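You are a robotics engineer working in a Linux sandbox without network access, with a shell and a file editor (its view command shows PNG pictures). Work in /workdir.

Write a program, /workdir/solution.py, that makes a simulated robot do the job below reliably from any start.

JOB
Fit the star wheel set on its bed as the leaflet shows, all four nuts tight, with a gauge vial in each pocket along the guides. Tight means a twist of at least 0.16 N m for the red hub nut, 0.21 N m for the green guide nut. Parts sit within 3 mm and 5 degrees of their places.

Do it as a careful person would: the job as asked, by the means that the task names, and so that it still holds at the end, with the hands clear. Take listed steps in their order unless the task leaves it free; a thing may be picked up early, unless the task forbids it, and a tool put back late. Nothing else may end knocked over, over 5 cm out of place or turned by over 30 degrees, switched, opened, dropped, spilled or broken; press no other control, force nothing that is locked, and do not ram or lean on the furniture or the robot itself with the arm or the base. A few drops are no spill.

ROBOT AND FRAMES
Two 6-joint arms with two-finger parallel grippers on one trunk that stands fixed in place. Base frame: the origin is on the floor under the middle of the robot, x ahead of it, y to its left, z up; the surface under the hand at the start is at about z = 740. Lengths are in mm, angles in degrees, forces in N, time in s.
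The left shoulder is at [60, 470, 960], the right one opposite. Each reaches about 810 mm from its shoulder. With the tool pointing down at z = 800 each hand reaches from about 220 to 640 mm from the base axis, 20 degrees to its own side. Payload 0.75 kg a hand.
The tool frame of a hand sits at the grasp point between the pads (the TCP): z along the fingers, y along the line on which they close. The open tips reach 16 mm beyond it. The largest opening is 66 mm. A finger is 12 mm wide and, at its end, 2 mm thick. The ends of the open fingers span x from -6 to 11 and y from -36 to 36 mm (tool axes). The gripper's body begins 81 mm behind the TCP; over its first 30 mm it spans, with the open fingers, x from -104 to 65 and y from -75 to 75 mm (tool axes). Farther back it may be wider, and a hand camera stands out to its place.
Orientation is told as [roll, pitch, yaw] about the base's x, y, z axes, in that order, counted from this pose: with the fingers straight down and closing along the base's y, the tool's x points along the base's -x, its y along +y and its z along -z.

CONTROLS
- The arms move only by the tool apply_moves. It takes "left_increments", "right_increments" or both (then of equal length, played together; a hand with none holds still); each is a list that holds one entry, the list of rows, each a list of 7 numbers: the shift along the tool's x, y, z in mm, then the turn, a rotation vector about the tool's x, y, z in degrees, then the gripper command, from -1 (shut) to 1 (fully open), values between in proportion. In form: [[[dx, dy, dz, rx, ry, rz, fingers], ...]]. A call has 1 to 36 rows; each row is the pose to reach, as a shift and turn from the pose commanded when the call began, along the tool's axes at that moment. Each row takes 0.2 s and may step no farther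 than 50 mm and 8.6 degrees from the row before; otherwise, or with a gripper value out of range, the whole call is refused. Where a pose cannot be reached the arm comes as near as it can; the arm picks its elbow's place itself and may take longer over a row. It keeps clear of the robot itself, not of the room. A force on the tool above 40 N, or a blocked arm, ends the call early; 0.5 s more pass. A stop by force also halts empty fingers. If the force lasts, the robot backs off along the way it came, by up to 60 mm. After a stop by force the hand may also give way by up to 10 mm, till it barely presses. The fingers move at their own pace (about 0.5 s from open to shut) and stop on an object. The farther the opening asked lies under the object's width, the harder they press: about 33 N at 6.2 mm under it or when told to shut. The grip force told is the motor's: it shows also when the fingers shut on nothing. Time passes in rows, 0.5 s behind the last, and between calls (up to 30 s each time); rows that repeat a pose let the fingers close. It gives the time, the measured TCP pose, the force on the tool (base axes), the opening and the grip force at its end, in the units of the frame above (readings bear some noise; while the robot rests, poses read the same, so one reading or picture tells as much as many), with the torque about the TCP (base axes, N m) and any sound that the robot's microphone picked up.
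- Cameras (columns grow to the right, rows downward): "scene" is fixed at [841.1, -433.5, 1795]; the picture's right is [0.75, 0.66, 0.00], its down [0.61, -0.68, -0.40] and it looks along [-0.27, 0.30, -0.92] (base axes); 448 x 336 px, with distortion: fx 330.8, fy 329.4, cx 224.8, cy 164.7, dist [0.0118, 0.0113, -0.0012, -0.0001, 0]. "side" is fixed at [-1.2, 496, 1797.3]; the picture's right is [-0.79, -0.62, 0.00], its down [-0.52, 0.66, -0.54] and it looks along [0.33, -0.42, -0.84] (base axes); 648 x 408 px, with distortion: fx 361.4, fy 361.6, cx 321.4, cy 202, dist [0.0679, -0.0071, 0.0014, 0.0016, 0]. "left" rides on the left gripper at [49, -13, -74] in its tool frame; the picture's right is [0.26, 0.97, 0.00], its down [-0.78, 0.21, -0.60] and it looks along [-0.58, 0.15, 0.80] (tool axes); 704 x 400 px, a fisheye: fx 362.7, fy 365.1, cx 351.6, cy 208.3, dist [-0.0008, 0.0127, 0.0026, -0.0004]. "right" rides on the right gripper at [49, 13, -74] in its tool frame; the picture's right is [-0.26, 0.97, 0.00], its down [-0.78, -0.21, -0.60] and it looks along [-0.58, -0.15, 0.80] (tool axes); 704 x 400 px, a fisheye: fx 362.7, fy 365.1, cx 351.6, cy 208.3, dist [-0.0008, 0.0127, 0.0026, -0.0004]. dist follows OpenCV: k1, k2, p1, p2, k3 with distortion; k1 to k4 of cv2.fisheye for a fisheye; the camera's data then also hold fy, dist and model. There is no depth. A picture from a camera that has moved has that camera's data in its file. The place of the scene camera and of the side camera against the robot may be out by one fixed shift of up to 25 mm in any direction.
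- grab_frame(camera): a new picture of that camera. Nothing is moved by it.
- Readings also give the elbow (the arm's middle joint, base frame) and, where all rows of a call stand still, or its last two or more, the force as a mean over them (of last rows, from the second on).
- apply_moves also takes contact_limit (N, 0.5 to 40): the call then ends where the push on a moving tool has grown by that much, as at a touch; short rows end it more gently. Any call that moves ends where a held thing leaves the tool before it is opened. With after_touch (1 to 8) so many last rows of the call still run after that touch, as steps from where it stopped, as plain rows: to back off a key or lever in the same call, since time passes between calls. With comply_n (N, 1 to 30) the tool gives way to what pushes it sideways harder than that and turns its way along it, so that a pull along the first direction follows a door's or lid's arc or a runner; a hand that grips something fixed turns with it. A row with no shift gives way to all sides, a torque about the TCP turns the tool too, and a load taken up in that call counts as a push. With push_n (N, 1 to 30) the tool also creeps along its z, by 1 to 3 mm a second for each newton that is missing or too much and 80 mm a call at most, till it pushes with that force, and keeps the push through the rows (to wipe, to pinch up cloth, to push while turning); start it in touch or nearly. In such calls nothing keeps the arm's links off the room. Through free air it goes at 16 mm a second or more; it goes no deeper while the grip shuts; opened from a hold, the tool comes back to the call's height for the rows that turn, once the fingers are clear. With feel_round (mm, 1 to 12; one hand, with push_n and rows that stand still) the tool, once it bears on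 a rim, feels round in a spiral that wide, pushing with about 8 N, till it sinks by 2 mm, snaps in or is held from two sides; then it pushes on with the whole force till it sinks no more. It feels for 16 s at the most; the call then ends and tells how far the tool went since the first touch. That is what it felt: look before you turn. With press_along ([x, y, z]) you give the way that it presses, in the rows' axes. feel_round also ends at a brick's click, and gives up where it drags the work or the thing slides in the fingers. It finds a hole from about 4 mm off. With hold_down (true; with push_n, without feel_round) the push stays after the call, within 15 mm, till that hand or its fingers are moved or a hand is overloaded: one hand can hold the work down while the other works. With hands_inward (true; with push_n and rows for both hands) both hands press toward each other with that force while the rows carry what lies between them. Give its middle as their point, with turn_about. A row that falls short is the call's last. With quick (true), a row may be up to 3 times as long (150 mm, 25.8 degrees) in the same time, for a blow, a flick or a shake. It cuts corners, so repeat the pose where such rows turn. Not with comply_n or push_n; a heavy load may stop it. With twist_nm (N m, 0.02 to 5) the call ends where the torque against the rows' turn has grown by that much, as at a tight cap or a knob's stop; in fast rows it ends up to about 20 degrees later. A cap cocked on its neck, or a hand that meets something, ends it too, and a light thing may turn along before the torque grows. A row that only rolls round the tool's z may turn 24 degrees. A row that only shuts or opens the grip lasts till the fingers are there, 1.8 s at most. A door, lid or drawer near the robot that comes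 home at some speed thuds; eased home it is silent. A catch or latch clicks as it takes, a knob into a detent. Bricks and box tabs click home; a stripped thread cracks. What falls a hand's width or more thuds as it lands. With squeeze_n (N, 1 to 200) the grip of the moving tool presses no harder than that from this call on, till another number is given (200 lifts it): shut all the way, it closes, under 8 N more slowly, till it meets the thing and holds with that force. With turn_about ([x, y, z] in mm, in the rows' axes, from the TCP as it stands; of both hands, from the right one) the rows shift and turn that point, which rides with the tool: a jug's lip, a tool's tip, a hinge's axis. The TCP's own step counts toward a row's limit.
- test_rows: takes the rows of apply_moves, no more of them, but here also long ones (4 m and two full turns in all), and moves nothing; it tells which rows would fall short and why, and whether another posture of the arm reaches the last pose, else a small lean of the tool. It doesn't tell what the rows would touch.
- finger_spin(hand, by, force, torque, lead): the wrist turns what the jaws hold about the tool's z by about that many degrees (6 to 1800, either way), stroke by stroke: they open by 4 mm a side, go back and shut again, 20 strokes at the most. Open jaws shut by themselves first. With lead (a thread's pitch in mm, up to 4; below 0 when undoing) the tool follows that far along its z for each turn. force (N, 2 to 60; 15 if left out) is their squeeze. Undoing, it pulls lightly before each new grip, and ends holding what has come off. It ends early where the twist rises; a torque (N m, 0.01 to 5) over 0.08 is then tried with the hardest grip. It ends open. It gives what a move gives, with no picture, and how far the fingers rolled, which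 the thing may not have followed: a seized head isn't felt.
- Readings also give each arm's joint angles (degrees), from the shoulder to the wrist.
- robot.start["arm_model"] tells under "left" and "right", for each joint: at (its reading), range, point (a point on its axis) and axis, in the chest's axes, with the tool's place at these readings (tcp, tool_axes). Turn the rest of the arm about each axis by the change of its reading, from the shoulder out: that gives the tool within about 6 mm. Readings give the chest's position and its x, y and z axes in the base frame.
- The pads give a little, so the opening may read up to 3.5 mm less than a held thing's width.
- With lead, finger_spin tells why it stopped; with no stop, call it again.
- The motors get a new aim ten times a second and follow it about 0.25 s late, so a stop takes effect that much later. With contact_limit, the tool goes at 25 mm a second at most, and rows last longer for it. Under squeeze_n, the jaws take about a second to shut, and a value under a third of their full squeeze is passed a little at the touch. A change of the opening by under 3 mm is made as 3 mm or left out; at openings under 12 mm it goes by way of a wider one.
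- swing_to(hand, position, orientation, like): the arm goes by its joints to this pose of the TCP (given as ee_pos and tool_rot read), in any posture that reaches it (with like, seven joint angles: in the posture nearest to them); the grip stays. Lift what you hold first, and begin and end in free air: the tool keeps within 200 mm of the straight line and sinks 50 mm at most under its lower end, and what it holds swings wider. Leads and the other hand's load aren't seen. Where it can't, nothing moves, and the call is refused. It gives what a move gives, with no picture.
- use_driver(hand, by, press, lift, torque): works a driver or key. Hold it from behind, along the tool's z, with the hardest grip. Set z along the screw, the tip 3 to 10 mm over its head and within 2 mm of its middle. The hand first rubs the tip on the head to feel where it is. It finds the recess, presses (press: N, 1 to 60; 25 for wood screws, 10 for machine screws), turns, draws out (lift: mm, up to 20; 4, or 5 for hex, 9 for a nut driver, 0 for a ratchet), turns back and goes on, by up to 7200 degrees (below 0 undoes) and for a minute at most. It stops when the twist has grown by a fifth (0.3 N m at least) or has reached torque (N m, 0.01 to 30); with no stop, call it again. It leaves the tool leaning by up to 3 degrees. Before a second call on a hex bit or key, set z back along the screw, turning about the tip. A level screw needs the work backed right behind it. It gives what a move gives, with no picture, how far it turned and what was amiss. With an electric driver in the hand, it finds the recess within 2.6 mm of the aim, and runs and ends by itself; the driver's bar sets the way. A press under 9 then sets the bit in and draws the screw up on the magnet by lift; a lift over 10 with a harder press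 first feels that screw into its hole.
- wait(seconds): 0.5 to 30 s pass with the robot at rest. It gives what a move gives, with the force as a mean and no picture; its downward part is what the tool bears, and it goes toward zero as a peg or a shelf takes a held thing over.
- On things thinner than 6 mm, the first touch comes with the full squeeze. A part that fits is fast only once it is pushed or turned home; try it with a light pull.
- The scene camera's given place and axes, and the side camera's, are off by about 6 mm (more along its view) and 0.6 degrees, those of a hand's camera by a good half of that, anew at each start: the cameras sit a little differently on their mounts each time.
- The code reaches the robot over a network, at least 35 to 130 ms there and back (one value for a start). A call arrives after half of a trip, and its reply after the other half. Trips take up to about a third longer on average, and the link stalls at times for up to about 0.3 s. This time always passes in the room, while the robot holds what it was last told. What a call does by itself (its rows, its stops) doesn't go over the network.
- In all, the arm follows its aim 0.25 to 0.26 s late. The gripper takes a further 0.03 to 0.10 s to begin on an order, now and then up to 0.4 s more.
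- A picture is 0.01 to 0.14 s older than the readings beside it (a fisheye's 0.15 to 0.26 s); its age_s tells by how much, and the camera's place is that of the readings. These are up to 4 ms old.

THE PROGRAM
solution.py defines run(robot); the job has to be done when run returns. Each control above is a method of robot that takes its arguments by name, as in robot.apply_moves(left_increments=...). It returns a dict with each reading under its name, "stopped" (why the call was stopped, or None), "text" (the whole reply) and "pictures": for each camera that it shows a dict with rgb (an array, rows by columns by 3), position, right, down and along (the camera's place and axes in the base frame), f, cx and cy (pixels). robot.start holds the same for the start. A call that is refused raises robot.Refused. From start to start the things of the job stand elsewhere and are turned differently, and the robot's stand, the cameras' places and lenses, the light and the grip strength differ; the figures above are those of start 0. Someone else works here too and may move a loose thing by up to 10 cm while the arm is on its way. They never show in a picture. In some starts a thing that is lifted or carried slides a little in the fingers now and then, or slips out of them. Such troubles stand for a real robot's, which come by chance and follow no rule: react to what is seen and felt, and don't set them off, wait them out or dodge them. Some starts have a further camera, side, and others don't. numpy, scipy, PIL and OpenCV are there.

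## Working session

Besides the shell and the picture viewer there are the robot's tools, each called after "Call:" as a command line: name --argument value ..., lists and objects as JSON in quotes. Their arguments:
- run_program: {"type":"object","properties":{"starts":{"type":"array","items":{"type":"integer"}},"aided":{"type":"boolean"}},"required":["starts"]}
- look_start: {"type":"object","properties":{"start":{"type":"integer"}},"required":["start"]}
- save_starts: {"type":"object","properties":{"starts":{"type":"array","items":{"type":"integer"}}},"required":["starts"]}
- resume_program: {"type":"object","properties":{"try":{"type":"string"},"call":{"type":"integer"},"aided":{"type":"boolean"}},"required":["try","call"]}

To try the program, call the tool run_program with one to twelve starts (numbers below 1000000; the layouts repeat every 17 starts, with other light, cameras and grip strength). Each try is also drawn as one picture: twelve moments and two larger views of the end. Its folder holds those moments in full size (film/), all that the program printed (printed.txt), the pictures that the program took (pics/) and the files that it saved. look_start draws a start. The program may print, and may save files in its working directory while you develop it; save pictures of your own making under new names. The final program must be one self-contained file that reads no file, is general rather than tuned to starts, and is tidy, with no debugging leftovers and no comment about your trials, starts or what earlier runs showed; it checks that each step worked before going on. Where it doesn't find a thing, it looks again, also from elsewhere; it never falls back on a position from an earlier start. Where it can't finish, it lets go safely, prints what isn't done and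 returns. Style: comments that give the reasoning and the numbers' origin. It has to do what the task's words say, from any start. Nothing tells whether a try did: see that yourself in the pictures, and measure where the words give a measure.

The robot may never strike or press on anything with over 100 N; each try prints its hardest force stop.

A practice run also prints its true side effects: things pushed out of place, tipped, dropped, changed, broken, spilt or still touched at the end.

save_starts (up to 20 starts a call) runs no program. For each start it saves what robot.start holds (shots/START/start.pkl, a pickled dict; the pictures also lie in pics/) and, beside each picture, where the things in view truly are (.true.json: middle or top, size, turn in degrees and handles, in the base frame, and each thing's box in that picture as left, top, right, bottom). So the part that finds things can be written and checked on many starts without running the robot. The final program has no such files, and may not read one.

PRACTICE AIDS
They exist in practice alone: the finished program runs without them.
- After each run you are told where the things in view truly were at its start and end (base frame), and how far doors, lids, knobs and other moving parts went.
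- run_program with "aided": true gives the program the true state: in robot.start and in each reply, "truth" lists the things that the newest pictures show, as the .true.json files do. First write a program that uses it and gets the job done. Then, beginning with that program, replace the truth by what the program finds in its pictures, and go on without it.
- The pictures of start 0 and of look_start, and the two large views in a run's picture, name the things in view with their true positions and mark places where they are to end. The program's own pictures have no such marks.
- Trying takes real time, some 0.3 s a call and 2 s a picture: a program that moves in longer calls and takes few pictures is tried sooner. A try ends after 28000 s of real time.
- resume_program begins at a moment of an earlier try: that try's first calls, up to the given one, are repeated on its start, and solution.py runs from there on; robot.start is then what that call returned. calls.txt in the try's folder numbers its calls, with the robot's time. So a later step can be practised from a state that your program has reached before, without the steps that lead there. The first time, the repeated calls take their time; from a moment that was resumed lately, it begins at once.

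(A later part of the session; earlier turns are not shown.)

Call:
run_program --starts '[1,44,4,55,60,50,2,7,59]' --aided true

```text
start 1: the program ran to its end; ended at 596 s after 311 calls; force stops 0; side effects: none; picture: runs/045_start1/film.png
truly, at the start (base frame, mm): shaft collar middle [330.0, -290.0, 746.0], turned 137.0 degrees; star wheel middle [684.0, -182.0, 751.0], turned -77.0 degrees; curved guide middle [564.0, 340.0, 745.0], turned -103.0 degrees; star wheel middle [659.0, -345.0, 751.0], turned 87.0 degrees; curved guide middle [720.0, 317.0, 745.0], turned -89.0 degrees; post spacer middle [465.0, -166.0, 746.0], turned -22.0 degrees; post spacer middle [396.0, -176.0, 746.0], turned -40.0 degrees; post spacer middle [531.0, -227.0, 746.0], turned -9.0 degrees; gauge vial middle [443.0, 139.0, 771.0], turned -119.0 degrees; gauge vial middle [528.0, -161.0, 771.0], turned -26.0 degrees; gauge vial middle [459.0, -94.0, 771.0], turned 80.0 degrees; gauge vial middle [404.0, -380.0, 771.0], turned -99.0 degrees; red hub nut middle [466.0, 20.0, 753.0], turned 56.0 degrees; green guide nut middle [325.0, 211.0, 753.0], turned -92.0 degrees; green guide nut middle [356.0, -52.0, 753.0], turned -117.0 degrees; green guide nut middle [372.0, 361.0, 753.0], turned 166.0 degrees
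truly, at the end (base frame, mm): shaft collar middle [330.0, -290.0, 746.0], turned 137.0 degrees; star wheel middle [684.0, -182.0, 751.0], turned -77.0 degrees; curved guide middle [564.0, 340.0, 745.0], turned -103.0 degrees; star wheel middle [659.0, -345.0, 751.0], turned 87.0 degrees; curved guide middle [720.0, 317.0, 745.0], turned -89.0 degrees; post spacer middle [465.0, -166.0, 746.0], turned -22.0 degrees; post spacer middle [396.0, -176.0, 746.0], turned -40.0 degrees; post spacer middle [531.0, -227.0, 746.0], turned -9.0 degrees; gauge vial middle [443.0, 139.0, 771.0], turned -119.0 degrees; gauge vial middle [528.0, -161.0, 771.0], turned -26.0 degrees; gauge vial middle [459.0, -94.0, 771.0], turned 80.0 degrees; gauge vial middle [404.0, -380.0, 771.0], turned -99.0 degrees; red hub nut middle [466.0, 20.0, 753.0], turned 56.0 degrees; green guide nut middle [325.0, 211.0, 753.0], turned -92.0 degrees; green guide nut middle [702.0, 30.0, 809.0], turned -94.0 degrees; green guide nut middle [372.0, 361.0, 753.0], turned 166.0 degrees
n311 the left arm was stopped: stopped in row 14 (left hand): the arm was blocked (hand on something outside); the commanded pose is now the measured one

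start 44: the program ran to its end; ended at 535 s after 298 calls; force stops 0; side effects: sw nut2 is still touched; picture: runs/045_start44/film.png
truly, at the start (base frame, mm): shaft collar middle [484.0, -145.0, 746.0], turned -6.0 degrees; star wheel middle [650.0, -207.0, 751.0], turned -84.0 degrees; curved guide middle [582.0, 288.0, 745.0], turned -92.0 degrees; star wheel middle [406.0, -378.0, 751.0], turned 158.0 degrees; curved guide middle [713.0, 285.0, 745.0], turned -87.0 degrees; post spacer middle [496.0, -266.0, 746.0], turned -164.0 degrees; post spacer middle [383.0, -209.0, 746.0], turned 123.0 degrees; post spacer middle [536.0, -169.0, 746.0], turned 171.0 degrees; gauge vial middle [579.0, 507.0, 771.0], turned -30.0 degrees; gauge vial middle [386.0, 63.0, 771.0], turned -42.0 degrees; gauge vial middle [420.0, -44.0, 771.0], turned -151.0 degrees; gauge vial middle [341.0, -74.0, 771.0], turned 58.0 degrees; red hub nut middle [415.0, -145.0, 753.0], turned 130.0 degrees; green guide nut middle [483.0, 252.0, 753.0], turned -129.0 degrees; green guide nut middle [423.0, 294.0, 753.0], turned 108.0 degrees; green guide nut middle [477.0, 114.0, 753.0], turned -109.0 degrees
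truly, at the end (base frame, mm): shaft collar middle [484.0, -145.0, 746.0], turned -6.0 degrees; star wheel middle [650.0, -207.0, 751.0], turned -84.0 degrees; curved guide middle [582.0, 288.0, 745.0], turned -92.0 degrees; star wheel middle [406.0, -378.0, 751.0], turned 158.0 degrees; curved guide middle [713.0, 285.0, 745.0], turned -87.0 degrees; post spacer middle [496.0, -266.0, 746.0], turned -164.0 degrees; post spacer middle [383.0, -209.0, 746.0], turned 123.0 degrees; post spacer middle [536.0, -169.0, 746.0], turned 171.0 degrees; gauge vial middle [579.0, 507.0, 771.0], turned -30.0 degrees; gauge vial middle [386.0, 63.0, 771.0], turned -42.0 degrees; gauge vial middle [420.0, -44.0, 771.0], turned -151.0 degrees; gauge vial middle [341.0, -74.0, 771.0], turned 58.0 degrees; red hub nut middle [415.0, -145.0, 753.0], turned 130.0 degrees; green guide nut middle [483.0, 252.0, 753.0], turned -129.0 degrees; green guide nut middle [423.0, 294.0, 753.0], turned 108.0 degrees; green guide nut middle [702.0, 30.0, 809.0], turned -95.0 degrees
n298 the left arm was stopped: stopped in row 16 (left hand): the arm was blocked (hand on something outside); the commanded pose is now the measured one

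start 4: the program ran to its end; ended at 682 s after 369 calls; force stops 0; side effects: sw nut0 is still touched; picture: runs/045_start4/film.png
truly, at the start (base frame, mm): shaft collar middle [458.0, 223.0, 746.0], turned 94.0 degrees; star wheel middle [701.0, -238.0, 751.0], turned -97.0 degrees; curved guide middle [519.0, 360.0, 745.0], turned -9.0 degrees; star wheel middle [584.0, -287.0, 751.0], turned -133.0 degrees; curved guide middle [713.0, 311.0, 745.0], turned -93.0 degrees; post spacer middle [447.0, -41.0, 746.0], turned 74.0 degrees; post spacer middle [392.0, -329.0, 746.0], turned 3.0 degrees; post spacer middle [455.0, -324.0, 746.0], turned 127.0 degrees; gauge vial middle [611.0, 198.0, 771.0], turned 125.0 degrees; gauge vial middle [392.0, -190.0, 771.0], turned -29.0 degrees; gauge vial middle [506.0, -145.0, 771.0], turned -77.0 degrees; gauge vial middle [478.0, -90.0, 771.0], turned 117.0 degrees; red hub nut middle [358.0, 28.0, 753.0], turned -173.0 degrees; green guide nut middle [542.0, 227.0, 753.0], turned 21.0 degrees; green guide nut middle [334.0, 94.0, 753.0], turned 26.0 degrees; green guide nut middle [333.0, 293.0, 753.0], turned -80.0 degrees
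truly, at the end (base frame, mm): shaft collar middle [458.0, 223.0, 746.0], turned 94.0 degrees; star wheel middle [701.0, -238.0, 751.0], turned -97.0 degrees; curved guide middle [519.0, 360.0, 745.0], turned -9.0 degrees; star wheel middle [584.0, -287.0, 751.0], turned -133.0 degrees; curved guide middle [713.0, 311.0, 745.0], turned -93.0 degrees; post spacer middle [447.0, -41.0, 746.0], turned 74.0 degrees; post spacer middle [392.0, -329.0, 746.0], turned 3.0 degrees; post spacer middle [455.0, -324.0, 746.0], turned 127.0 degrees; gauge vial middle [611.0, 198.0, 771.0], turned 125.0 degrees; gauge vial middle [392.0, -190.0, 771.0], turned -29.0 degrees; gauge vial middle [506.0, -145.0, 771.0], turned -77.0 degrees; gauge vial middle [478.0, -90.0, 771.0], turned 117.0 degrees; red hub nut middle [358.0, 28.0, 753.0], turned -173.0 degrees; green guide nut middle [702.0, 30.0, 809.0], turned 22.0 degrees; green guide nut middle [334.0, 94.0, 753.0], turned 26.0 degrees; green guide nut middle [333.0, 293.0, 753.0], turned -80.0 degrees
n369 the left arm was stopped: stopped in row 14 (left hand): the arm was blocked (hand on something outside); the commanded pose is now the measured one

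start 55: the program ran to its end; ended at 595 s after 327 calls; force stops 0; side effects: sw nut0 is still touched; picture: runs/045_start55/film.png
truly, at the start (base frame, mm): shaft collar middle [458.0, 223.0, 746.0], turned 94.0 degrees; star wheel middle [701.0, -238.0, 751.0], turned -97.0 degrees; curved guide middle [519.0, 360.0, 745.0], turned -9.0 degrees; star wheel middle [584.0, -287.0, 751.0], turned -133.0 degrees; curved guide middle [713.0, 311.0, 745.0], turned -93.0 degrees; post spacer middle [447.0, -41.0, 746.0], turned 74.0 degrees; post spacer middle [392.0, -329.0, 746.0], turned 3.0 degrees; post spacer middle [455.0, -324.0, 746.0], turned 127.0 degrees; gauge vial middle [611.0, 198.0, 771.0], turned 125.0 degrees; gauge vial middle [392.0, -190.0, 771.0], turned -29.0 degrees; gauge vial middle [506.0, -145.0, 771.0], turned -77.0 degrees; gauge vial middle [478.0, -90.0, 771.0], turned 118.0 degrees; red hub nut middle [358.0, 28.0, 753.0], turned -173.0 degrees; green guide nut middle [542.0, 227.0, 753.0], turned 21.0 degrees; green guide nut middle [334.0, 95.0, 753.0], turned 26.0 degrees; green guide nut middle [333.0, 293.0, 753.0], turned -80.0 degrees
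truly, at the end (base frame, mm): shaft collar middle [458.0, 223.0, 746.0], turned 94.0 degrees; star wheel middle [701.0, -238.0, 751.0], turned -97.0 degrees; curved guide middle [519.0, 360.0, 745.0], turned -9.0 degrees; star wheel middle [584.0, -287.0, 751.0], turned -133.0 degrees; curved guide middle [713.0, 311.0, 745.0], turned -93.0 degrees; post spacer middle [447.0, -41.0, 746.0], turned 74.0 degrees; post spacer middle [392.0, -329.0, 746.0], turned 3.0 degrees; post spacer middle [455.0, -324.0, 746.0], turned 127.0 degrees; gauge vial middle [611.0, 198.0, 771.0], turned 125.0 degrees; gauge vial middle [392.0, -190.0, 771.0], turned -29.0 degrees; gauge vial middle [506.0, -145.0, 771.0], turned -77.0 degrees; gauge vial middle [478.0, -90.0, 771.0], turned 118.0 degrees; red hub nut middle [358.0, 28.0, 753.0], turned -173.0 degrees; green guide nut middle [702.0, 30.0, 809.0], turned 39.0 degrees; green guide nut middle [334.0, 95.0, 753.0], turned 26.0 degrees; green guide nut middle [333.0, 293.0, 753.0], turned -80.0 degrees
n325 the left arm was stopped: stopped in row 16 (left hand): the arm was blocked (hand on something outside); the commanded pose is now the measured one
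n327 the left arm was stopped: stopped in row 14 (left hand): the arm was blocked (hand on something outside); the commanded pose is now the measured one

start 60: the program ran to its end; ended at 148 s after 93 calls; force stops 0; side effects: none; picture: runs/045_start60/film.png
truly, at the start (base frame, mm): shaft collar middle [451.0, -139.0, 746.0], turned 90.0 degrees; star wheel middle [686.0, -201.0, 751.0], turned -77.0 degrees; curved guide middle [568.0, 315.0, 745.0], turned -92.0 degrees; star wheel middle [633.0, -384.0, 751.0], turned 155.0 degrees; curved guide middle [714.0, 288.0, 745.0], turned -87.0 degrees; post spacer middle [512.0, -145.0, 746.0], turned 150.0 degrees; post spacer middle [361.0, -297.0, 746.0], turned -31.0 degrees; post spacer middle [487.0, -265.0, 746.0], turned -116.0 degrees; gauge vial middle [318.0, 256.0, 771.0], turned -126.0 degrees; gauge vial middle [567.0, -164.0, 771.0], turned 177.0 degrees; gauge vial middle [467.0, -3.0, 771.0], turned -28.0 degrees; gauge vial middle [324.0, -205.0, 771.0], turned 92.0 degrees; red hub nut middle [476.0, -206.0, 753.0], turned -21.0 degrees; green guide nut middle [399.0, 98.0, 753.0], turned 41.0 degrees; green guide nut middle [330.0, 159.0, 753.0], turned -63.0 degrees; green guide nut middle [423.0, 199.0, 753.0], turned 62.0 degrees
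truly, at the end (base frame, mm): shaft collar middle [451.0, -139.0, 746.0], turned 90.0 degrees; star wheel middle [686.0, -201.0, 751.0], turned -77.0 degrees; curved guide middle [568.0, 315.0, 745.0], turned -92.0 degrees; star wheel middle [633.0, -384.0, 751.0], turned 155.0 degrees; curved guide middle [714.0, 288.0, 745.0], turned -87.0 degrees; post spacer middle [512.0, -145.0, 746.0], turned 150.0 degrees; post spacer middle [361.0, -297.0, 746.0], turned -31.0 degrees; post spacer middle [487.0, -265.0, 746.0], turned -116.0 degrees; gauge vial middle [318.0, 256.0, 771.0], turned -126.0 degrees; gauge vial middle [567.0, -164.0, 771.0], turned 177.0 degrees; gauge vial middle [467.0, -3.0, 771.0], turned -28.0 degrees; gauge vial middle [324.0, -205.0, 771.0], turned 92.0 degrees; red hub nut middle [476.0, -206.0, 753.0], turned -21.0 degrees; green guide nut middle [446.0, 65.0, 753.0], turned 30.0 degrees; green guide nut middle [330.0, 159.0, 753.0], turned -63.0 degrees; green guide nut middle [423.0, 199.0, 753.0], turned 62.0 degrees

start 50: the program ran to its end; ended at 566 s after 310 calls; force stops 0; side effects: sw nut0 is still touched; picture: runs/045_start50/film.png
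truly, at the start (base frame, mm): shaft collar middle [339.0, -182.0, 746.0], turned -82.0 degrees; star wheel middle [676.0, -228.0, 751.0], turned -93.0 degrees; curved guide middle [574.0, 282.0, 745.0], turned -90.0 degrees; star wheel middle [637.0, -354.0, 751.0], turned -127.0 degrees; curved guide middle [717.0, 300.0, 745.0], turned -97.0 degrees; post spacer middle [492.0, -345.0, 746.0], turned -68.0 degrees; post spacer middle [508.0, -222.0, 746.0], turned -54.0 degrees; post spacer middle [436.0, -402.0, 746.0], turned -18.0 degrees; gauge vial middle [470.0, -90.0, 771.0], turned -156.0 degrees; gauge vial middle [474.0, 52.0, 771.0], turned 46.0 degrees; gauge vial middle [483.0, 170.0, 771.0], turned 167.0 degrees; gauge vial middle [395.0, 52.0, 771.0], turned 83.0 degrees; red hub nut middle [488.0, -155.0, 753.0], turned -64.0 degrees; green guide nut middle [486.0, 254.0, 753.0], turned -92.0 degrees; green guide nut middle [424.0, 353.0, 753.0], turned 56.0 degrees; green guide nut middle [372.0, 133.0, 753.0], turned 67.0 degrees
truly, at the end (base frame, mm): shaft collar middle [339.0, -182.0, 746.0], turned -82.0 degrees; star wheel middle [676.0, -228.0, 751.0], turned -93.0 degrees; curved guide middle [574.0, 282.0, 745.0], turned -90.0 degrees; star wheel middle [637.0, -354.0, 751.0], turned -127.0 degrees; curved guide middle [717.0, 300.0, 745.0], turned -97.0 degrees; post spacer middle [492.0, -345.0, 746.0], turned -68.0 degrees; post spacer middle [508.0, -222.0, 746.0], turned -54.0 degrees; post spacer middle [436.0, -402.0, 746.0], turned -18.0 degrees; gauge vial middle [470.0, -90.0, 771.0], turned -156.0 degrees; gauge vial middle [474.0, 52.0, 771.0], turned 46.0 degrees; gauge vial middle [483.0, 170.0, 771.0], turned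 167.0 degrees; gauge vial middle [395.0, 52.0, 771.0], turned 83.0 degrees; red hub nut middle [488.0, -155.0, 753.0], turned -64.0 degrees; green guide nut middle [702.0, 30.0, 809.0], turned -96.0 degrees; green guide nut middle [424.0, 353.0, 753.0], turned 56.0 degrees; green guide nut middle [372.0, 133.0, 753.0], turned 67.0 degrees
n310 the left arm was stopped: stopped in row 15 (left hand): the arm was blocked (hand on something outside); the commanded pose is now the measured one

start 2: the program ran to its end; ended at 614 s after 354 calls; force stops 0; side effects: sw nut2 is still touched; picture: runs/045_start2/film.png
truly, at the start (base frame, mm): shaft collar middle [372.0, -394.0, 746.0], turned 147.0 degrees; star wheel middle [702.0, -208.0, 751.0], turned -75.0 degrees; curved guide middle [572.0, 274.0, 745.0], turned -92.0 degrees; star wheel middle [672.0, -354.0, 751.0], turned -141.0 degrees; curved guide middle [725.0, 305.0, 745.0], turned -89.0 degrees; post spacer middle [560.0, -148.0, 746.0], turned -178.0 degrees; post spacer middle [474.0, -159.0, 746.0], turned 88.0 degrees; post spacer middle [514.0, -270.0, 746.0], turned 13.0 degrees; gauge vial middle [520.0, -207.0, 771.0], turned -124.0 degrees; gauge vial middle [353.0, 273.0, 771.0], turned 54.0 degrees; gauge vial middle [387.0, -216.0, 771.0], turned -93.0 degrees; gauge vial middle [516.0, -435.0, 771.0], turned 109.0 degrees; red hub nut middle [382.0, 88.0, 753.0], turned -94.0 degrees; green guide nut middle [405.0, 445.0, 753.0], turned -54.0 degrees; green guide nut middle [468.0, 64.0, 753.0], turned -7.0 degrees; green guide nut middle [349.0, 193.0, 753.0], turned -72.0 degrees
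truly, at the end (base frame, mm): shaft collar middle [372.0, -394.0, 746.0], turned 147.0 degrees; star wheel middle [702.0, -208.0, 751.0], turned -75.0 degrees; curved guide middle [572.0, 274.0, 745.0], turned -92.0 degrees; star wheel middle [672.0, -354.0, 751.0], turned -141.0 degrees; curved guide middle [725.0, 305.0, 745.0], turned -89.0 degrees; post spacer middle [560.0, -148.0, 746.0], turned -178.0 degrees; post spacer middle [474.0, -159.0, 746.0], turned 88.0 degrees; post spacer middle [514.0, -270.0, 746.0], turned 13.0 degrees; gauge vial middle [520.0, -207.0, 771.0], turned -124.0 degrees; gauge vial middle [353.0, 273.0, 771.0], turned 54.0 degrees; gauge vial middle [387.0, -216.0, 771.0], turned -93.0 degrees; gauge vial middle [516.0, -435.0, 771.0], turned 109.0 degrees; red hub nut middle [382.0, 88.0, 753.0], turned -94.0 degrees; green guide nut middle [405.0, 445.0, 753.0], turned -54.0 degrees; green guide nut middle [468.0, 64.0, 753.0], turned -7.0 degrees; green guide nut middle [702.0, 30.0, 809.0], turned 58.0 degrees
n354 the left arm was stopped: stopped in row 16 (left hand): the arm was blocked (hand on something outside); the commanded pose is now the measured one

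start 7: the program ran to its end; ended at 522 s after 286 calls; force stops 0; side effects: sw nut0 is still touched; picture: runs/045_start7/film.png
truly, at the start (base frame, mm): shaft collar middle [338.0, 1.0, 746.0], turned 160.0 degrees; star wheel middle [715.0, -194.0, 751.0], turned -81.0 degrees; curved guide middle [526.0, 341.0, 745.0], turned 99.0 degrees; star wheel middle [649.0, -383.0, 751.0], turned -4.0 degrees; curved guide middle [723.0, 291.0, 745.0], turned -97.0 degrees; post spacer middle [498.0, -422.0, 746.0], turned 154.0 degrees; post spacer middle [615.0, -116.0, 746.0], turned 81.0 degrees; post spacer middle [478.0, -348.0, 746.0], turned 173.0 degrees; gauge vial middle [451.0, 43.0, 771.0], turned 79.0 degrees; gauge vial middle [426.0, -14.0, 771.0], turned 176.0 degrees; gauge vial middle [457.0, 119.0, 771.0], turned -49.0 degrees; gauge vial middle [553.0, -265.0, 771.0], turned -168.0 degrees; red hub nut middle [521.0, -172.0, 753.0], turned -59.0 degrees; green guide nut middle [382.0, 103.0, 753.0], turned 92.0 degrees; green guide nut middle [291.0, 157.0, 753.0], turned 118.0 degrees; green guide nut middle [392.0, 247.0, 753.0], turned 95.0 degrees
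truly, at the end (base frame, mm): shaft collar middle [338.0, 1.0, 746.0], turned 160.0 degrees; star wheel middle [715.0, -194.0, 751.0], turned -81.0 degrees; curved guide middle [526.0, 341.0, 745.0], turned 99.0 degrees; star wheel middle [649.0, -383.0, 751.0], turned -4.0 degrees; curved guide middle [723.0, 291.0, 745.0], turned -97.0 degrees; post spacer middle [498.0, -422.0, 746.0], turned 154.0 degrees; post spacer middle [615.0, -116.0, 746.0], turned 81.0 degrees; post spacer middle [478.0, -348.0, 746.0], turned 173.0 degrees; gauge vial middle [451.0, 43.0, 771.0], turned 79.0 degrees; gauge vial middle [426.0, -14.0, 771.0], turned 176.0 degrees; gauge vial middle [457.0, 119.0, 771.0], turned -49.0 degrees; gauge vial middle [553.0, -265.0, 771.0], turned -168.0 degrees; red hub nut middle [521.0, -172.0, 753.0], turned -59.0 degrees; green guide nut middle [702.0, 30.0, 809.0], turned 117.0 degrees; green guide nut middle [291.0, 157.0, 753.0], turned 118.0 degrees; green guide nut middle [392.0, 247.0, 753.0], turned 95.0 degrees
n286 the left arm was stopped: stopped in row 14 (left hand): the arm was blocked (hand on something outside); the commanded pose is now the measured one

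start 59: the program ran to its end; ended at 499 s after 279 calls; force stops 0; side effects: sw nut2 is still touched; picture: runs/045_start59/film.png
truly, at the start (base frame, mm): shaft collar middle [487.0, -115.0, 746.0], turned -147.0 degrees; star wheel middle [708.0, -193.0, 751.0], turned -79.0 degrees; curved guide middle [514.0, 280.0, 745.0], turned -96.0 degrees; star wheel middle [718.0, -418.0, 751.0], turned -104.0 degrees; curved guide middle [682.0, 293.0, 745.0], turned -88.0 degrees; post spacer middle [395.0, -309.0, 746.0], turned 157.0 degrees; post spacer middle [636.0, -309.0, 746.0], turned -123.0 degrees; post spacer middle [416.0, -264.0, 746.0], turned 9.0 degrees; gauge vial middle [350.0, 146.0, 771.0], turned -66.0 degrees; gauge vial middle [361.0, -173.0, 771.0], turned -160.0 degrees; gauge vial middle [415.0, 128.0, 771.0], turned -60.0 degrees; gauge vial middle [563.0, -230.0, 771.0], turned 8.0 degrees; red hub nut middle [340.0, -364.0, 753.0], turned -178.0 degrees; green guide nut middle [523.0, 500.0, 753.0], turned -34.0 degrees; green guide nut middle [398.0, 43.0, 753.0], turned -121.0 degrees; green guide nut middle [317.0, 271.0, 753.0], turned 131.0 degrees
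truly, at the end (base frame, mm): shaft collar middle [487.0, -115.0, 746.0], turned -147.0 degrees; star wheel middle [708.0, -193.0, 751.0], turned -79.0 degrees; curved guide middle [514.0, 280.0, 745.0], turned -96.0 degrees; star wheel middle [718.0, -418.0, 751.0], turned -104.0 degrees; curved guide middle [682.0, 293.0, 745.0], turned -88.0 degrees; post spacer middle [395.0, -309.0, 746.0], turned 157.0 degrees; post spacer middle [636.0, -309.0, 746.0], turned -123.0 degrees; post spacer middle [416.0, -264.0, 746.0], turned 9.0 degrees; gauge vial middle [350.0, 146.0, 771.0], turned -66.0 degrees; gauge vial middle [361.0, -173.0, 771.0], turned -160.0 degrees; gauge vial middle [415.0, 128.0, 771.0], turned -60.0 degrees; gauge vial middle [563.0, -230.0, 771.0], turned 8.0 degrees; red hub nut middle [340.0, -364.0, 753.0], turned -178.0 degrees; green guide nut middle [523.0, 500.0, 753.0], turned -34.0 degrees; green guide nut middle [398.0, 43.0, 753.0], turned -121.0 degrees; green guide nut middle [702.0, 30.0, 809.0], turned -123.0 degrees
n279 the left arm was stopped: stopped in row 15 (left hand): the arm was blocked (hand on something outside); the commanded pose is now the measured one
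```

```bash
cd /workdir; for s in 1 44 4 55 50 2 7 59; do echo "== $s"; grep "^MODE\|^Y0\|^BACK\|^RUN\|^TWISTED\|^HARD\|end \[\|hold err\|SEATED" runs/045_start$s/out.txt | cut -c1-110 | sed 's/^ *//'; done; tail -5 runs/045_start60/out.txt | cut -c1-200
```

```text
== 1
MODE 0 /workdir/runs/045_start1
hold err [2.1 0.2 -1.5] [0.2 5.2 -0.1] w 24.8 truth ([354.0, -53.0, 858.0], [845.0, 871.0], -118.0, 0)
SEATED t188 the middle green nut ([702.0, 30.0, 816.0], [803.0, 829.0], -94.0, 0)
Y0 -94.0 ph 0
RUN 21.0 21.0 ph 21
end [-0.2 -1.9 0.4] a-4 ph19 y-79 w26.6 f-5 q70.1,-62,7
end [-0.2 -2.1 0.9] a-4 ph14 y-84 w25.9 f-7 q70.0,-62,7
end [-0.2 -1.7 0.3] a-4 ph10 y-89 w25.2 f-10 q70.2,-63,7
end [-0.1 -1.6 0.0] a-4 ph4 y-94 w24.8 f-4 q70.2,-59,7
end [0.1 -1.5 1.1] a-4 ph4 y-94 w24.8 f-2 q70.1,-62,7
end [-0.0 -1.6 -0.0] a-4 ph5 y-94 w24.8 f-5 q70.3,-62,7
TWISTED 0.0 0.0 ph 0
HARD 10 [-17.7 45.9 0.5] [10.0 1.0 -3.3] 0.0 0.0 ph 0
HARD 14 [-17.4 58.3 -1.8] [7.8 0.1 -2.7] 0.0 0.0 ph 0
HARD 18 [-14.3 74.7 2.6] [-0.5 -0.3 -3.3] 0.0 0.0 ph 0
HARD 22 [-13.5 91.0 0.7] [10.7 1.3 -3.2] 0.0 0.0 ph 0
HARD 26 [-12.2 107.8 -3.0] [4.7 1.5 -2.4] 0.0 0.0 ph 0
HARD 26 [-11.2 107.3 0.6] [10.9 0.9 -3.0] 0.0 0.0 ph 0
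== 44
MODE 0 /workdir/runs/045_start44
hold err [1.8 0.1 -2.2] [-0.2 5.3 -0.7] w 24.8 truth ([476.0, 113.0, 856.0], [843.0, 869.0], -109.0, 0)
SEATED t183 the middle green nut ([702.0, 30.0, 816.0], [803.0, 829.0], -95.0, 0)
Y0 -95.0 ph -1
RUN 21.0 21.0 ph 20
end [1.2 -0.6 0.2] a-9 ph19 y-84 w27.2 f4 q70.3,-68,11
end [2.2 -0.4 1.6] a-8 ph10 y-93 w26.0 f3 q70.5,-64,12
end [0.6 -0.3 -0.9] a-8 ph7 y-95 w25.2 f3 q70.1,-61,11
end [1.6 -0.2 1.7] a-8 ph7 y-95 w25.6 f4 q70.2,-64,11
TWISTED 0.0 0.0 ph -1
HARD 10 [-17.6 40.7 -1.4] [9.1 -0.0 -3.2] 0.0 0.0 ph -1
HARD 14 [-17.6 56.2 -0.9] [9.8 0.6 -3.8] 0.0 0.0 ph -1
HARD 18 [-16.4 71.9 -2.9] [9.5 0.9 -2.3] 0.0 0.0 ph -1
HARD 22 [-14.5 89.2 -2.2] [8.9 1.7 -3.0] 0.0 0.0 ph -1
HARD 26 [-11.5 105.7 -3.1] [9.5 1.6 -2.1] 0.0 0.0 ph -1
HARD 26 [-12.7 104.5 -1.5] [10.9 1.4 -3.3] 0.0 0.0 ph -1
== 4
MODE 1 /workdir/runs/045_start4
hold err [0.4 0.1 -1.1] [-0.8 2.4 -0.6] w 24.8 truth ([542.0, 226.0, 860.0], [847.0, 873.0], 21.0, 0)
SEATED t220 the middle green nut ([702.0, 30.0, 816.0], [803.0, 829.0], 22.0, 0)
Y0 22.0 ph -4
BACK -2 [-2.2 -7.1 -1.2] [-9.9 4.9 1.8] (803.0, 20.0) ph -6
BACK -4 [-4.2 -7.1 -0.6] [-11.4 3.5 2.0] (803.0, 20.0) ph -6
BACK -6 [-5.9 -7.1 0.0] [-12.5 4.2 3.1] (803.0, 20.0) ph -6
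BACK -8 [-7.9 -7.6 0.2] [-0.4 1.4 -3.3] (803.0, 25.0) ph -1
BACK -10 [-9.9 -9.9 1.3] [2.1 0.8 -3.4] (803.0, 25.0) ph -1
BACK -12 [-12.1 -13.5 1.3] [-1.7 1.5 -2.8] (803.0, 25.0) ph -1
RUN 22.0 19.0 ph 18
end [-0.1 -0.6 0.3] a-6 ph17 y36 w26.4 f-4 q70.2,-62,9
end [-0.3 -0.6 -0.1] a-6 ph10 y29 w25.4 f-5 q70.2,-64,8
end [-0.8 -0.6 -1.5] a-6 ph4 y23 w24.9 f-5 q70.2,-63,9
end [0.2 -0.3 0.7] a-6 ph3 y22 w24.9 f-0 q70.3,-62,9
end [0.3 -0.3 1.6] a-6 ph3 y22 w24.9 f0 q70.2,-64,9
end [0.2 -0.6 0.7] a-6 ph3 y22 w24.9 f1 q70.3,-60,9
TWISTED 0.0 -3.0 ph -4
HARD 10 [-15.9 41.5 3.7] [-0.8 0.5 -1.8] 0.0 -3.0 ph -4
HARD 14 [-13.4 58.4 5.1] [2.2 0.7 -4.0] 0.0 -3.0 ph -4
HARD 18 [-11.8 79.2 5.0] [5.2 0.5 -2.9] 0.0 -3.0 ph -4
HARD 22 [-10.8 90.9 5.8] [-2.2 -0.0 -1.1] 0.0 -3.0 ph -4
HARD 26 [-8.8 107.3 4.2] [-1.6 -0.3 -2.5] 0.0 -3.0 ph -4
HARD 26 [-9.0 107.6 3.7] [-1.1 0.1 -2.2] 0.0 -3.0 ph -4
== 55
MODE 1 /workdir/runs/045_start55
hold err [0.4 0.0 -0.3] [-0.2 0.0 -1.4] w 24.8 truth ([544.0, 228.0, 859.0], [846.0, 872.0], 21.0, 0)
SEATED t189 the middle green nut ([701.0, 30.0, 816.0], [803.0, 829.0], 25.0, 0)
Y0 25.0 ph -1
BACK -2 [-2.9 -10.4 1.3] [-13.1 2.2 2.7] (803.0, 34.0) ph 8
BACK -4 [-4.4 -10.7 0.6] [-10.9 2.1 2.1] (803.0, 40.0) ph 14
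BACK -6 [-5.5 -9.6 -0.6] [2.4 2.1 0.9] (803.0, 41.0) ph 15
BACK -8 [-7.9 -15.4 3.2] [9.8 -1.3 -2.5] (803.0, 57.0) ph -29
RUN 34.0 2.0 ph -27
end [-1.0 0.1 -0.1] a-6 ph-27 y53 w27.0 f-18 q69.9,-63,7
end [0.1 -0.6 -0.6] a-5 ph23 y43 w27.4 f-7 q70.3,-63,7
end [0.0 -0.9 -0.4] a-5 ph18 y39 w26.6 f-13 q70.3,-57,7
end [-0.3 -1.1 -1.0] a-6 ph19 y39 w26.6 f-12 q70.3,-64,8
end [0.6 -0.9 0.5] a-5 ph18 y39 w26.6 f-7 q70.3,-60,7
end [0.1 -0.9 0.2] a-5 ph18 y39 w26.6 f-11 q70.2,-59,7
TWISTED 14.0 -18.0 ph 13
HARD 10 [-15.5 45.0 3.8] [-0.6 0.0 -2.3] 14.0 -18.0 ph 13
HARD 14 [-15.2 58.3 3.1] [-1.7 -1.2 -3.2] 14.0 -18.0 ph 13
HARD 18 [-13.1 73.0 2.8] [-0.7 -1.0 -2.3] 14.0 -18.0 ph 13
HARD 22 [-9.6 90.0 6.2] [10.1 1.5 -2.0] 14.0 -18.0 ph 13
HARD 26 [-8.9 107.9 4.3] [1.7 0.7 -2.7] 14.0 -18.0 ph 13
== 50
MODE 1 /workdir/runs/045_start50
hold err [0.9 -0.1 1.4] [0.1 -0.5 -0.1] w 24.6 truth ([487.0, 253.0, 856.0], [842.0, 869.0], -92.0, 0)
SEATED t194 the middle green nut ([702.0, 30.0, 816.0], [803.0, 829.0], -96.0, 0)
Y0 -96.0 ph -1
BACK -2 [-0.4 -7.3 1.4] [-5.2 2.6 1.4] (803.0, -96.0) ph -1
BACK -4 [-2.1 -7.5 0.1] [12.7 2.7 -3.6] (803.0, -95.0) ph -0
BACK -6 [-3.9 -7.4 -0.3] [10.6 2.3 -4.2] (803.0, -94.0) ph 1
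BACK -8 [-10.4 -10.4 -2.1] [9.3 1.5 -2.9] (803.0, -93.0) ph 2
BACK -10 [-9.8 -9.3 -1.4] [8.5 0.4 -4.2] (803.0, -93.0) ph 2
BACK -12 [-12.6 -14.5 -2.3] [8.3 0.8 -3.1] (803.0, -93.0) ph 2
RUN 17.0 14.0 ph 16
end [1.8 -1.2 0.2] a-11 ph13 y-92 w25.7 f-6 q70.4,-61,14
end [2.5 -1.0 0.7] a-10 ph9 y-96 w25.4 f-0 q70.4,-60,14
end [3.5 -0.9 2.1] a-10 ph8 y-96 w25.7 f7 q70.4,-61,13
TWISTED 0.0 -3.0 ph -1
HARD 10 [-16.1 45.4 -1.3] [11.1 0.5 -3.9] 0.0 -3.0 ph -1
HARD 14 [-15.9 61.7 -0.2] [10.1 1.1 -3.2] 0.0 -3.0 ph -1
HARD 18 [-14.2 73.5 -0.4] [11.5 1.5 -2.6] 0.0 -3.0 ph -1
HARD 22 [-12.6 93.4 -1.8] [9.8 0.7 -3.6] 0.0 -3.0 ph -1
HARD 26 [-10.8 109.6 -1.2] [11.0 1.4 -3.5] 0.0 -3.0 ph -1
HARD 26 [-12.3 108.5 -2.8] [6.4 1.0 -3.1] 0.0 -3.0 ph -1
== 2
MODE 2 /workdir/runs/045_start2
hold err [1.2 -0.0 0.1] [0.2 3.1 0.9] w 28.6 truth ([346.0, 192.0, 856.0], [843.0, 870.0], -71.0, 1)
SEATED t294 the middle green nut ([702.0, 30.0, 816.0], [803.0, 829.0], 58.0, 0)
Y0 58.0 ph -28
RUN 17.0 17.0 ph -11
end [-0.3 -1.4 -1.2] a-9 ph-2 y74 w24.8 f2 q69.4,-37,17
end [-1.0 -1.0 -3.5] a-9 ph-2 y74 w24.7 f1 q69.4,-38,17
TWISTED 16.0 16.0 ph -12
HARD 10 [-17.2 39.8 -1.1] [10.7 0.9 -2.8] 15.0 15.0 ph -13
HARD 14 [-16.8 58.5 -1.1] [10.7 1.0 -2.7] 12.0 12.0 ph -16
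HARD 18 [-15.6 72.7 -2.9] [7.6 -0.0 -2.4] 8.0 8.0 ph -20
HARD 22 [-13.2 88.4 -1.2] [11.1 1.5 -2.7] 3.0 3.0 ph -25
HARD 26 [-11.0 104.2 -0.8] [10.2 1.5 -2.8] 0.0 0.0 ph -28
HARD 26 [-12.1 104.2 -2.7] [5.9 1.5 -3.3] 0.0 0.0 ph -28
== 7
MODE 2 /workdir/runs/045_start7
hold err [0.8 0.1 -1.5] [0.1 5.8 -0.7] w 28.6 truth ([383.0, 104.0, 859.0], [846.0, 872.0], 93.0, 0)
SEATED t187 the middle green nut ([701.0, 30.0, 816.0], [803.0, 829.0], 117.0, 0)
Y0 117.0 ph -28
RUN 21.0 21.0 ph -7
end [-1.4 -0.5 -0.2] a-5 ph-3 y137 w25.0 f-4 q70.0,-61,8
end [-1.2 -0.5 -0.2] a-5 ph-3 y137 w25.0 f0 q70.1,-59,9
end [-0.8 -0.6 2.0] a-6 ph-3 y137 w25.0 f-2 q70.0,-62,9
TWISTED 20.0 20.0 ph -8
HARD 10 [-15.6 44.7 3.5] [-3.0 -0.6 -2.8] 20.0 20.0 ph -8
HARD 14 [-14.9 61.5 4.2] [-0.0 -0.9 -2.0] 15.0 15.0 ph -13
HARD 18 [-12.2 77.2 7.3] [0.3 -1.0 -3.1] 8.0 8.0 ph -20
HARD 22 [-11.0 93.8 4.8] [0.3 1.2 -2.3] 5.0 5.0 ph -23
HARD 26 [-9.2 111.3 3.0] [-1.1 -0.2 -2.7] 2.0 2.0 ph -26
HARD 26 [-8.9 109.7 3.7] [-1.4 -0.2 -3.2] 0.0 0.0 ph -28
== 59
MODE 2 /workdir/runs/045_start59
hold err [1.0 -0.1 -2.4] [-0.0 3.5 1.7] w 28.4 truth ([317.0, 270.0, 856.0], [843.0, 869.0], 131.0, 0)
SEATED t200 the middle green nut ([701.0, 30.0, 816.0], [803.0, 829.0], -90.0, 0)
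Y0 -90.0 ph 4
RUN -26.0 -26.0 ph -22
end [3.2 -0.4 5.6] a-12 ph-6 y-112 w25.3 f4 q70.1,-61,15
end [2.1 -0.5 1.8] a-12 ph-5 y-111 w25.3 f1 q70.3,-61,15
TWISTED -21.0 -21.0 ph -17
HARD 10 [-17.4 44.6 0.0] [11.2 1.3 -3.8] -24.0 -24.0 ph -20
HARD 14 [-16.4 62.8 -0.2] [12.1 1.4 -2.8] -30.0 -30.0 ph -26
HARD 18 [-13.9 78.6 -0.3] [10.1 1.5 -3.7] -33.0 -33.0 ph -29
HARD 22 [-13.5 93.9 -0.5] [10.8 2.7 -2.6] -33.0 -33.0 ph -29
HARD 26 [-10.7 108.9 -0.1] [12.2 3.4 -3.5] -33.0 -33.0 ph -29
HARD 26 [-11.4 108.7 -0.9] [9.5 1.3 -3.0] -33.0 -33.0 ph -29
    r=f(s,*a,**k)
  File "solution.py", line 1489, in take
    raise Trouble(f"the {kind.name} is not where it was")
<run_path>.Trouble: the green nut is not where it was
```

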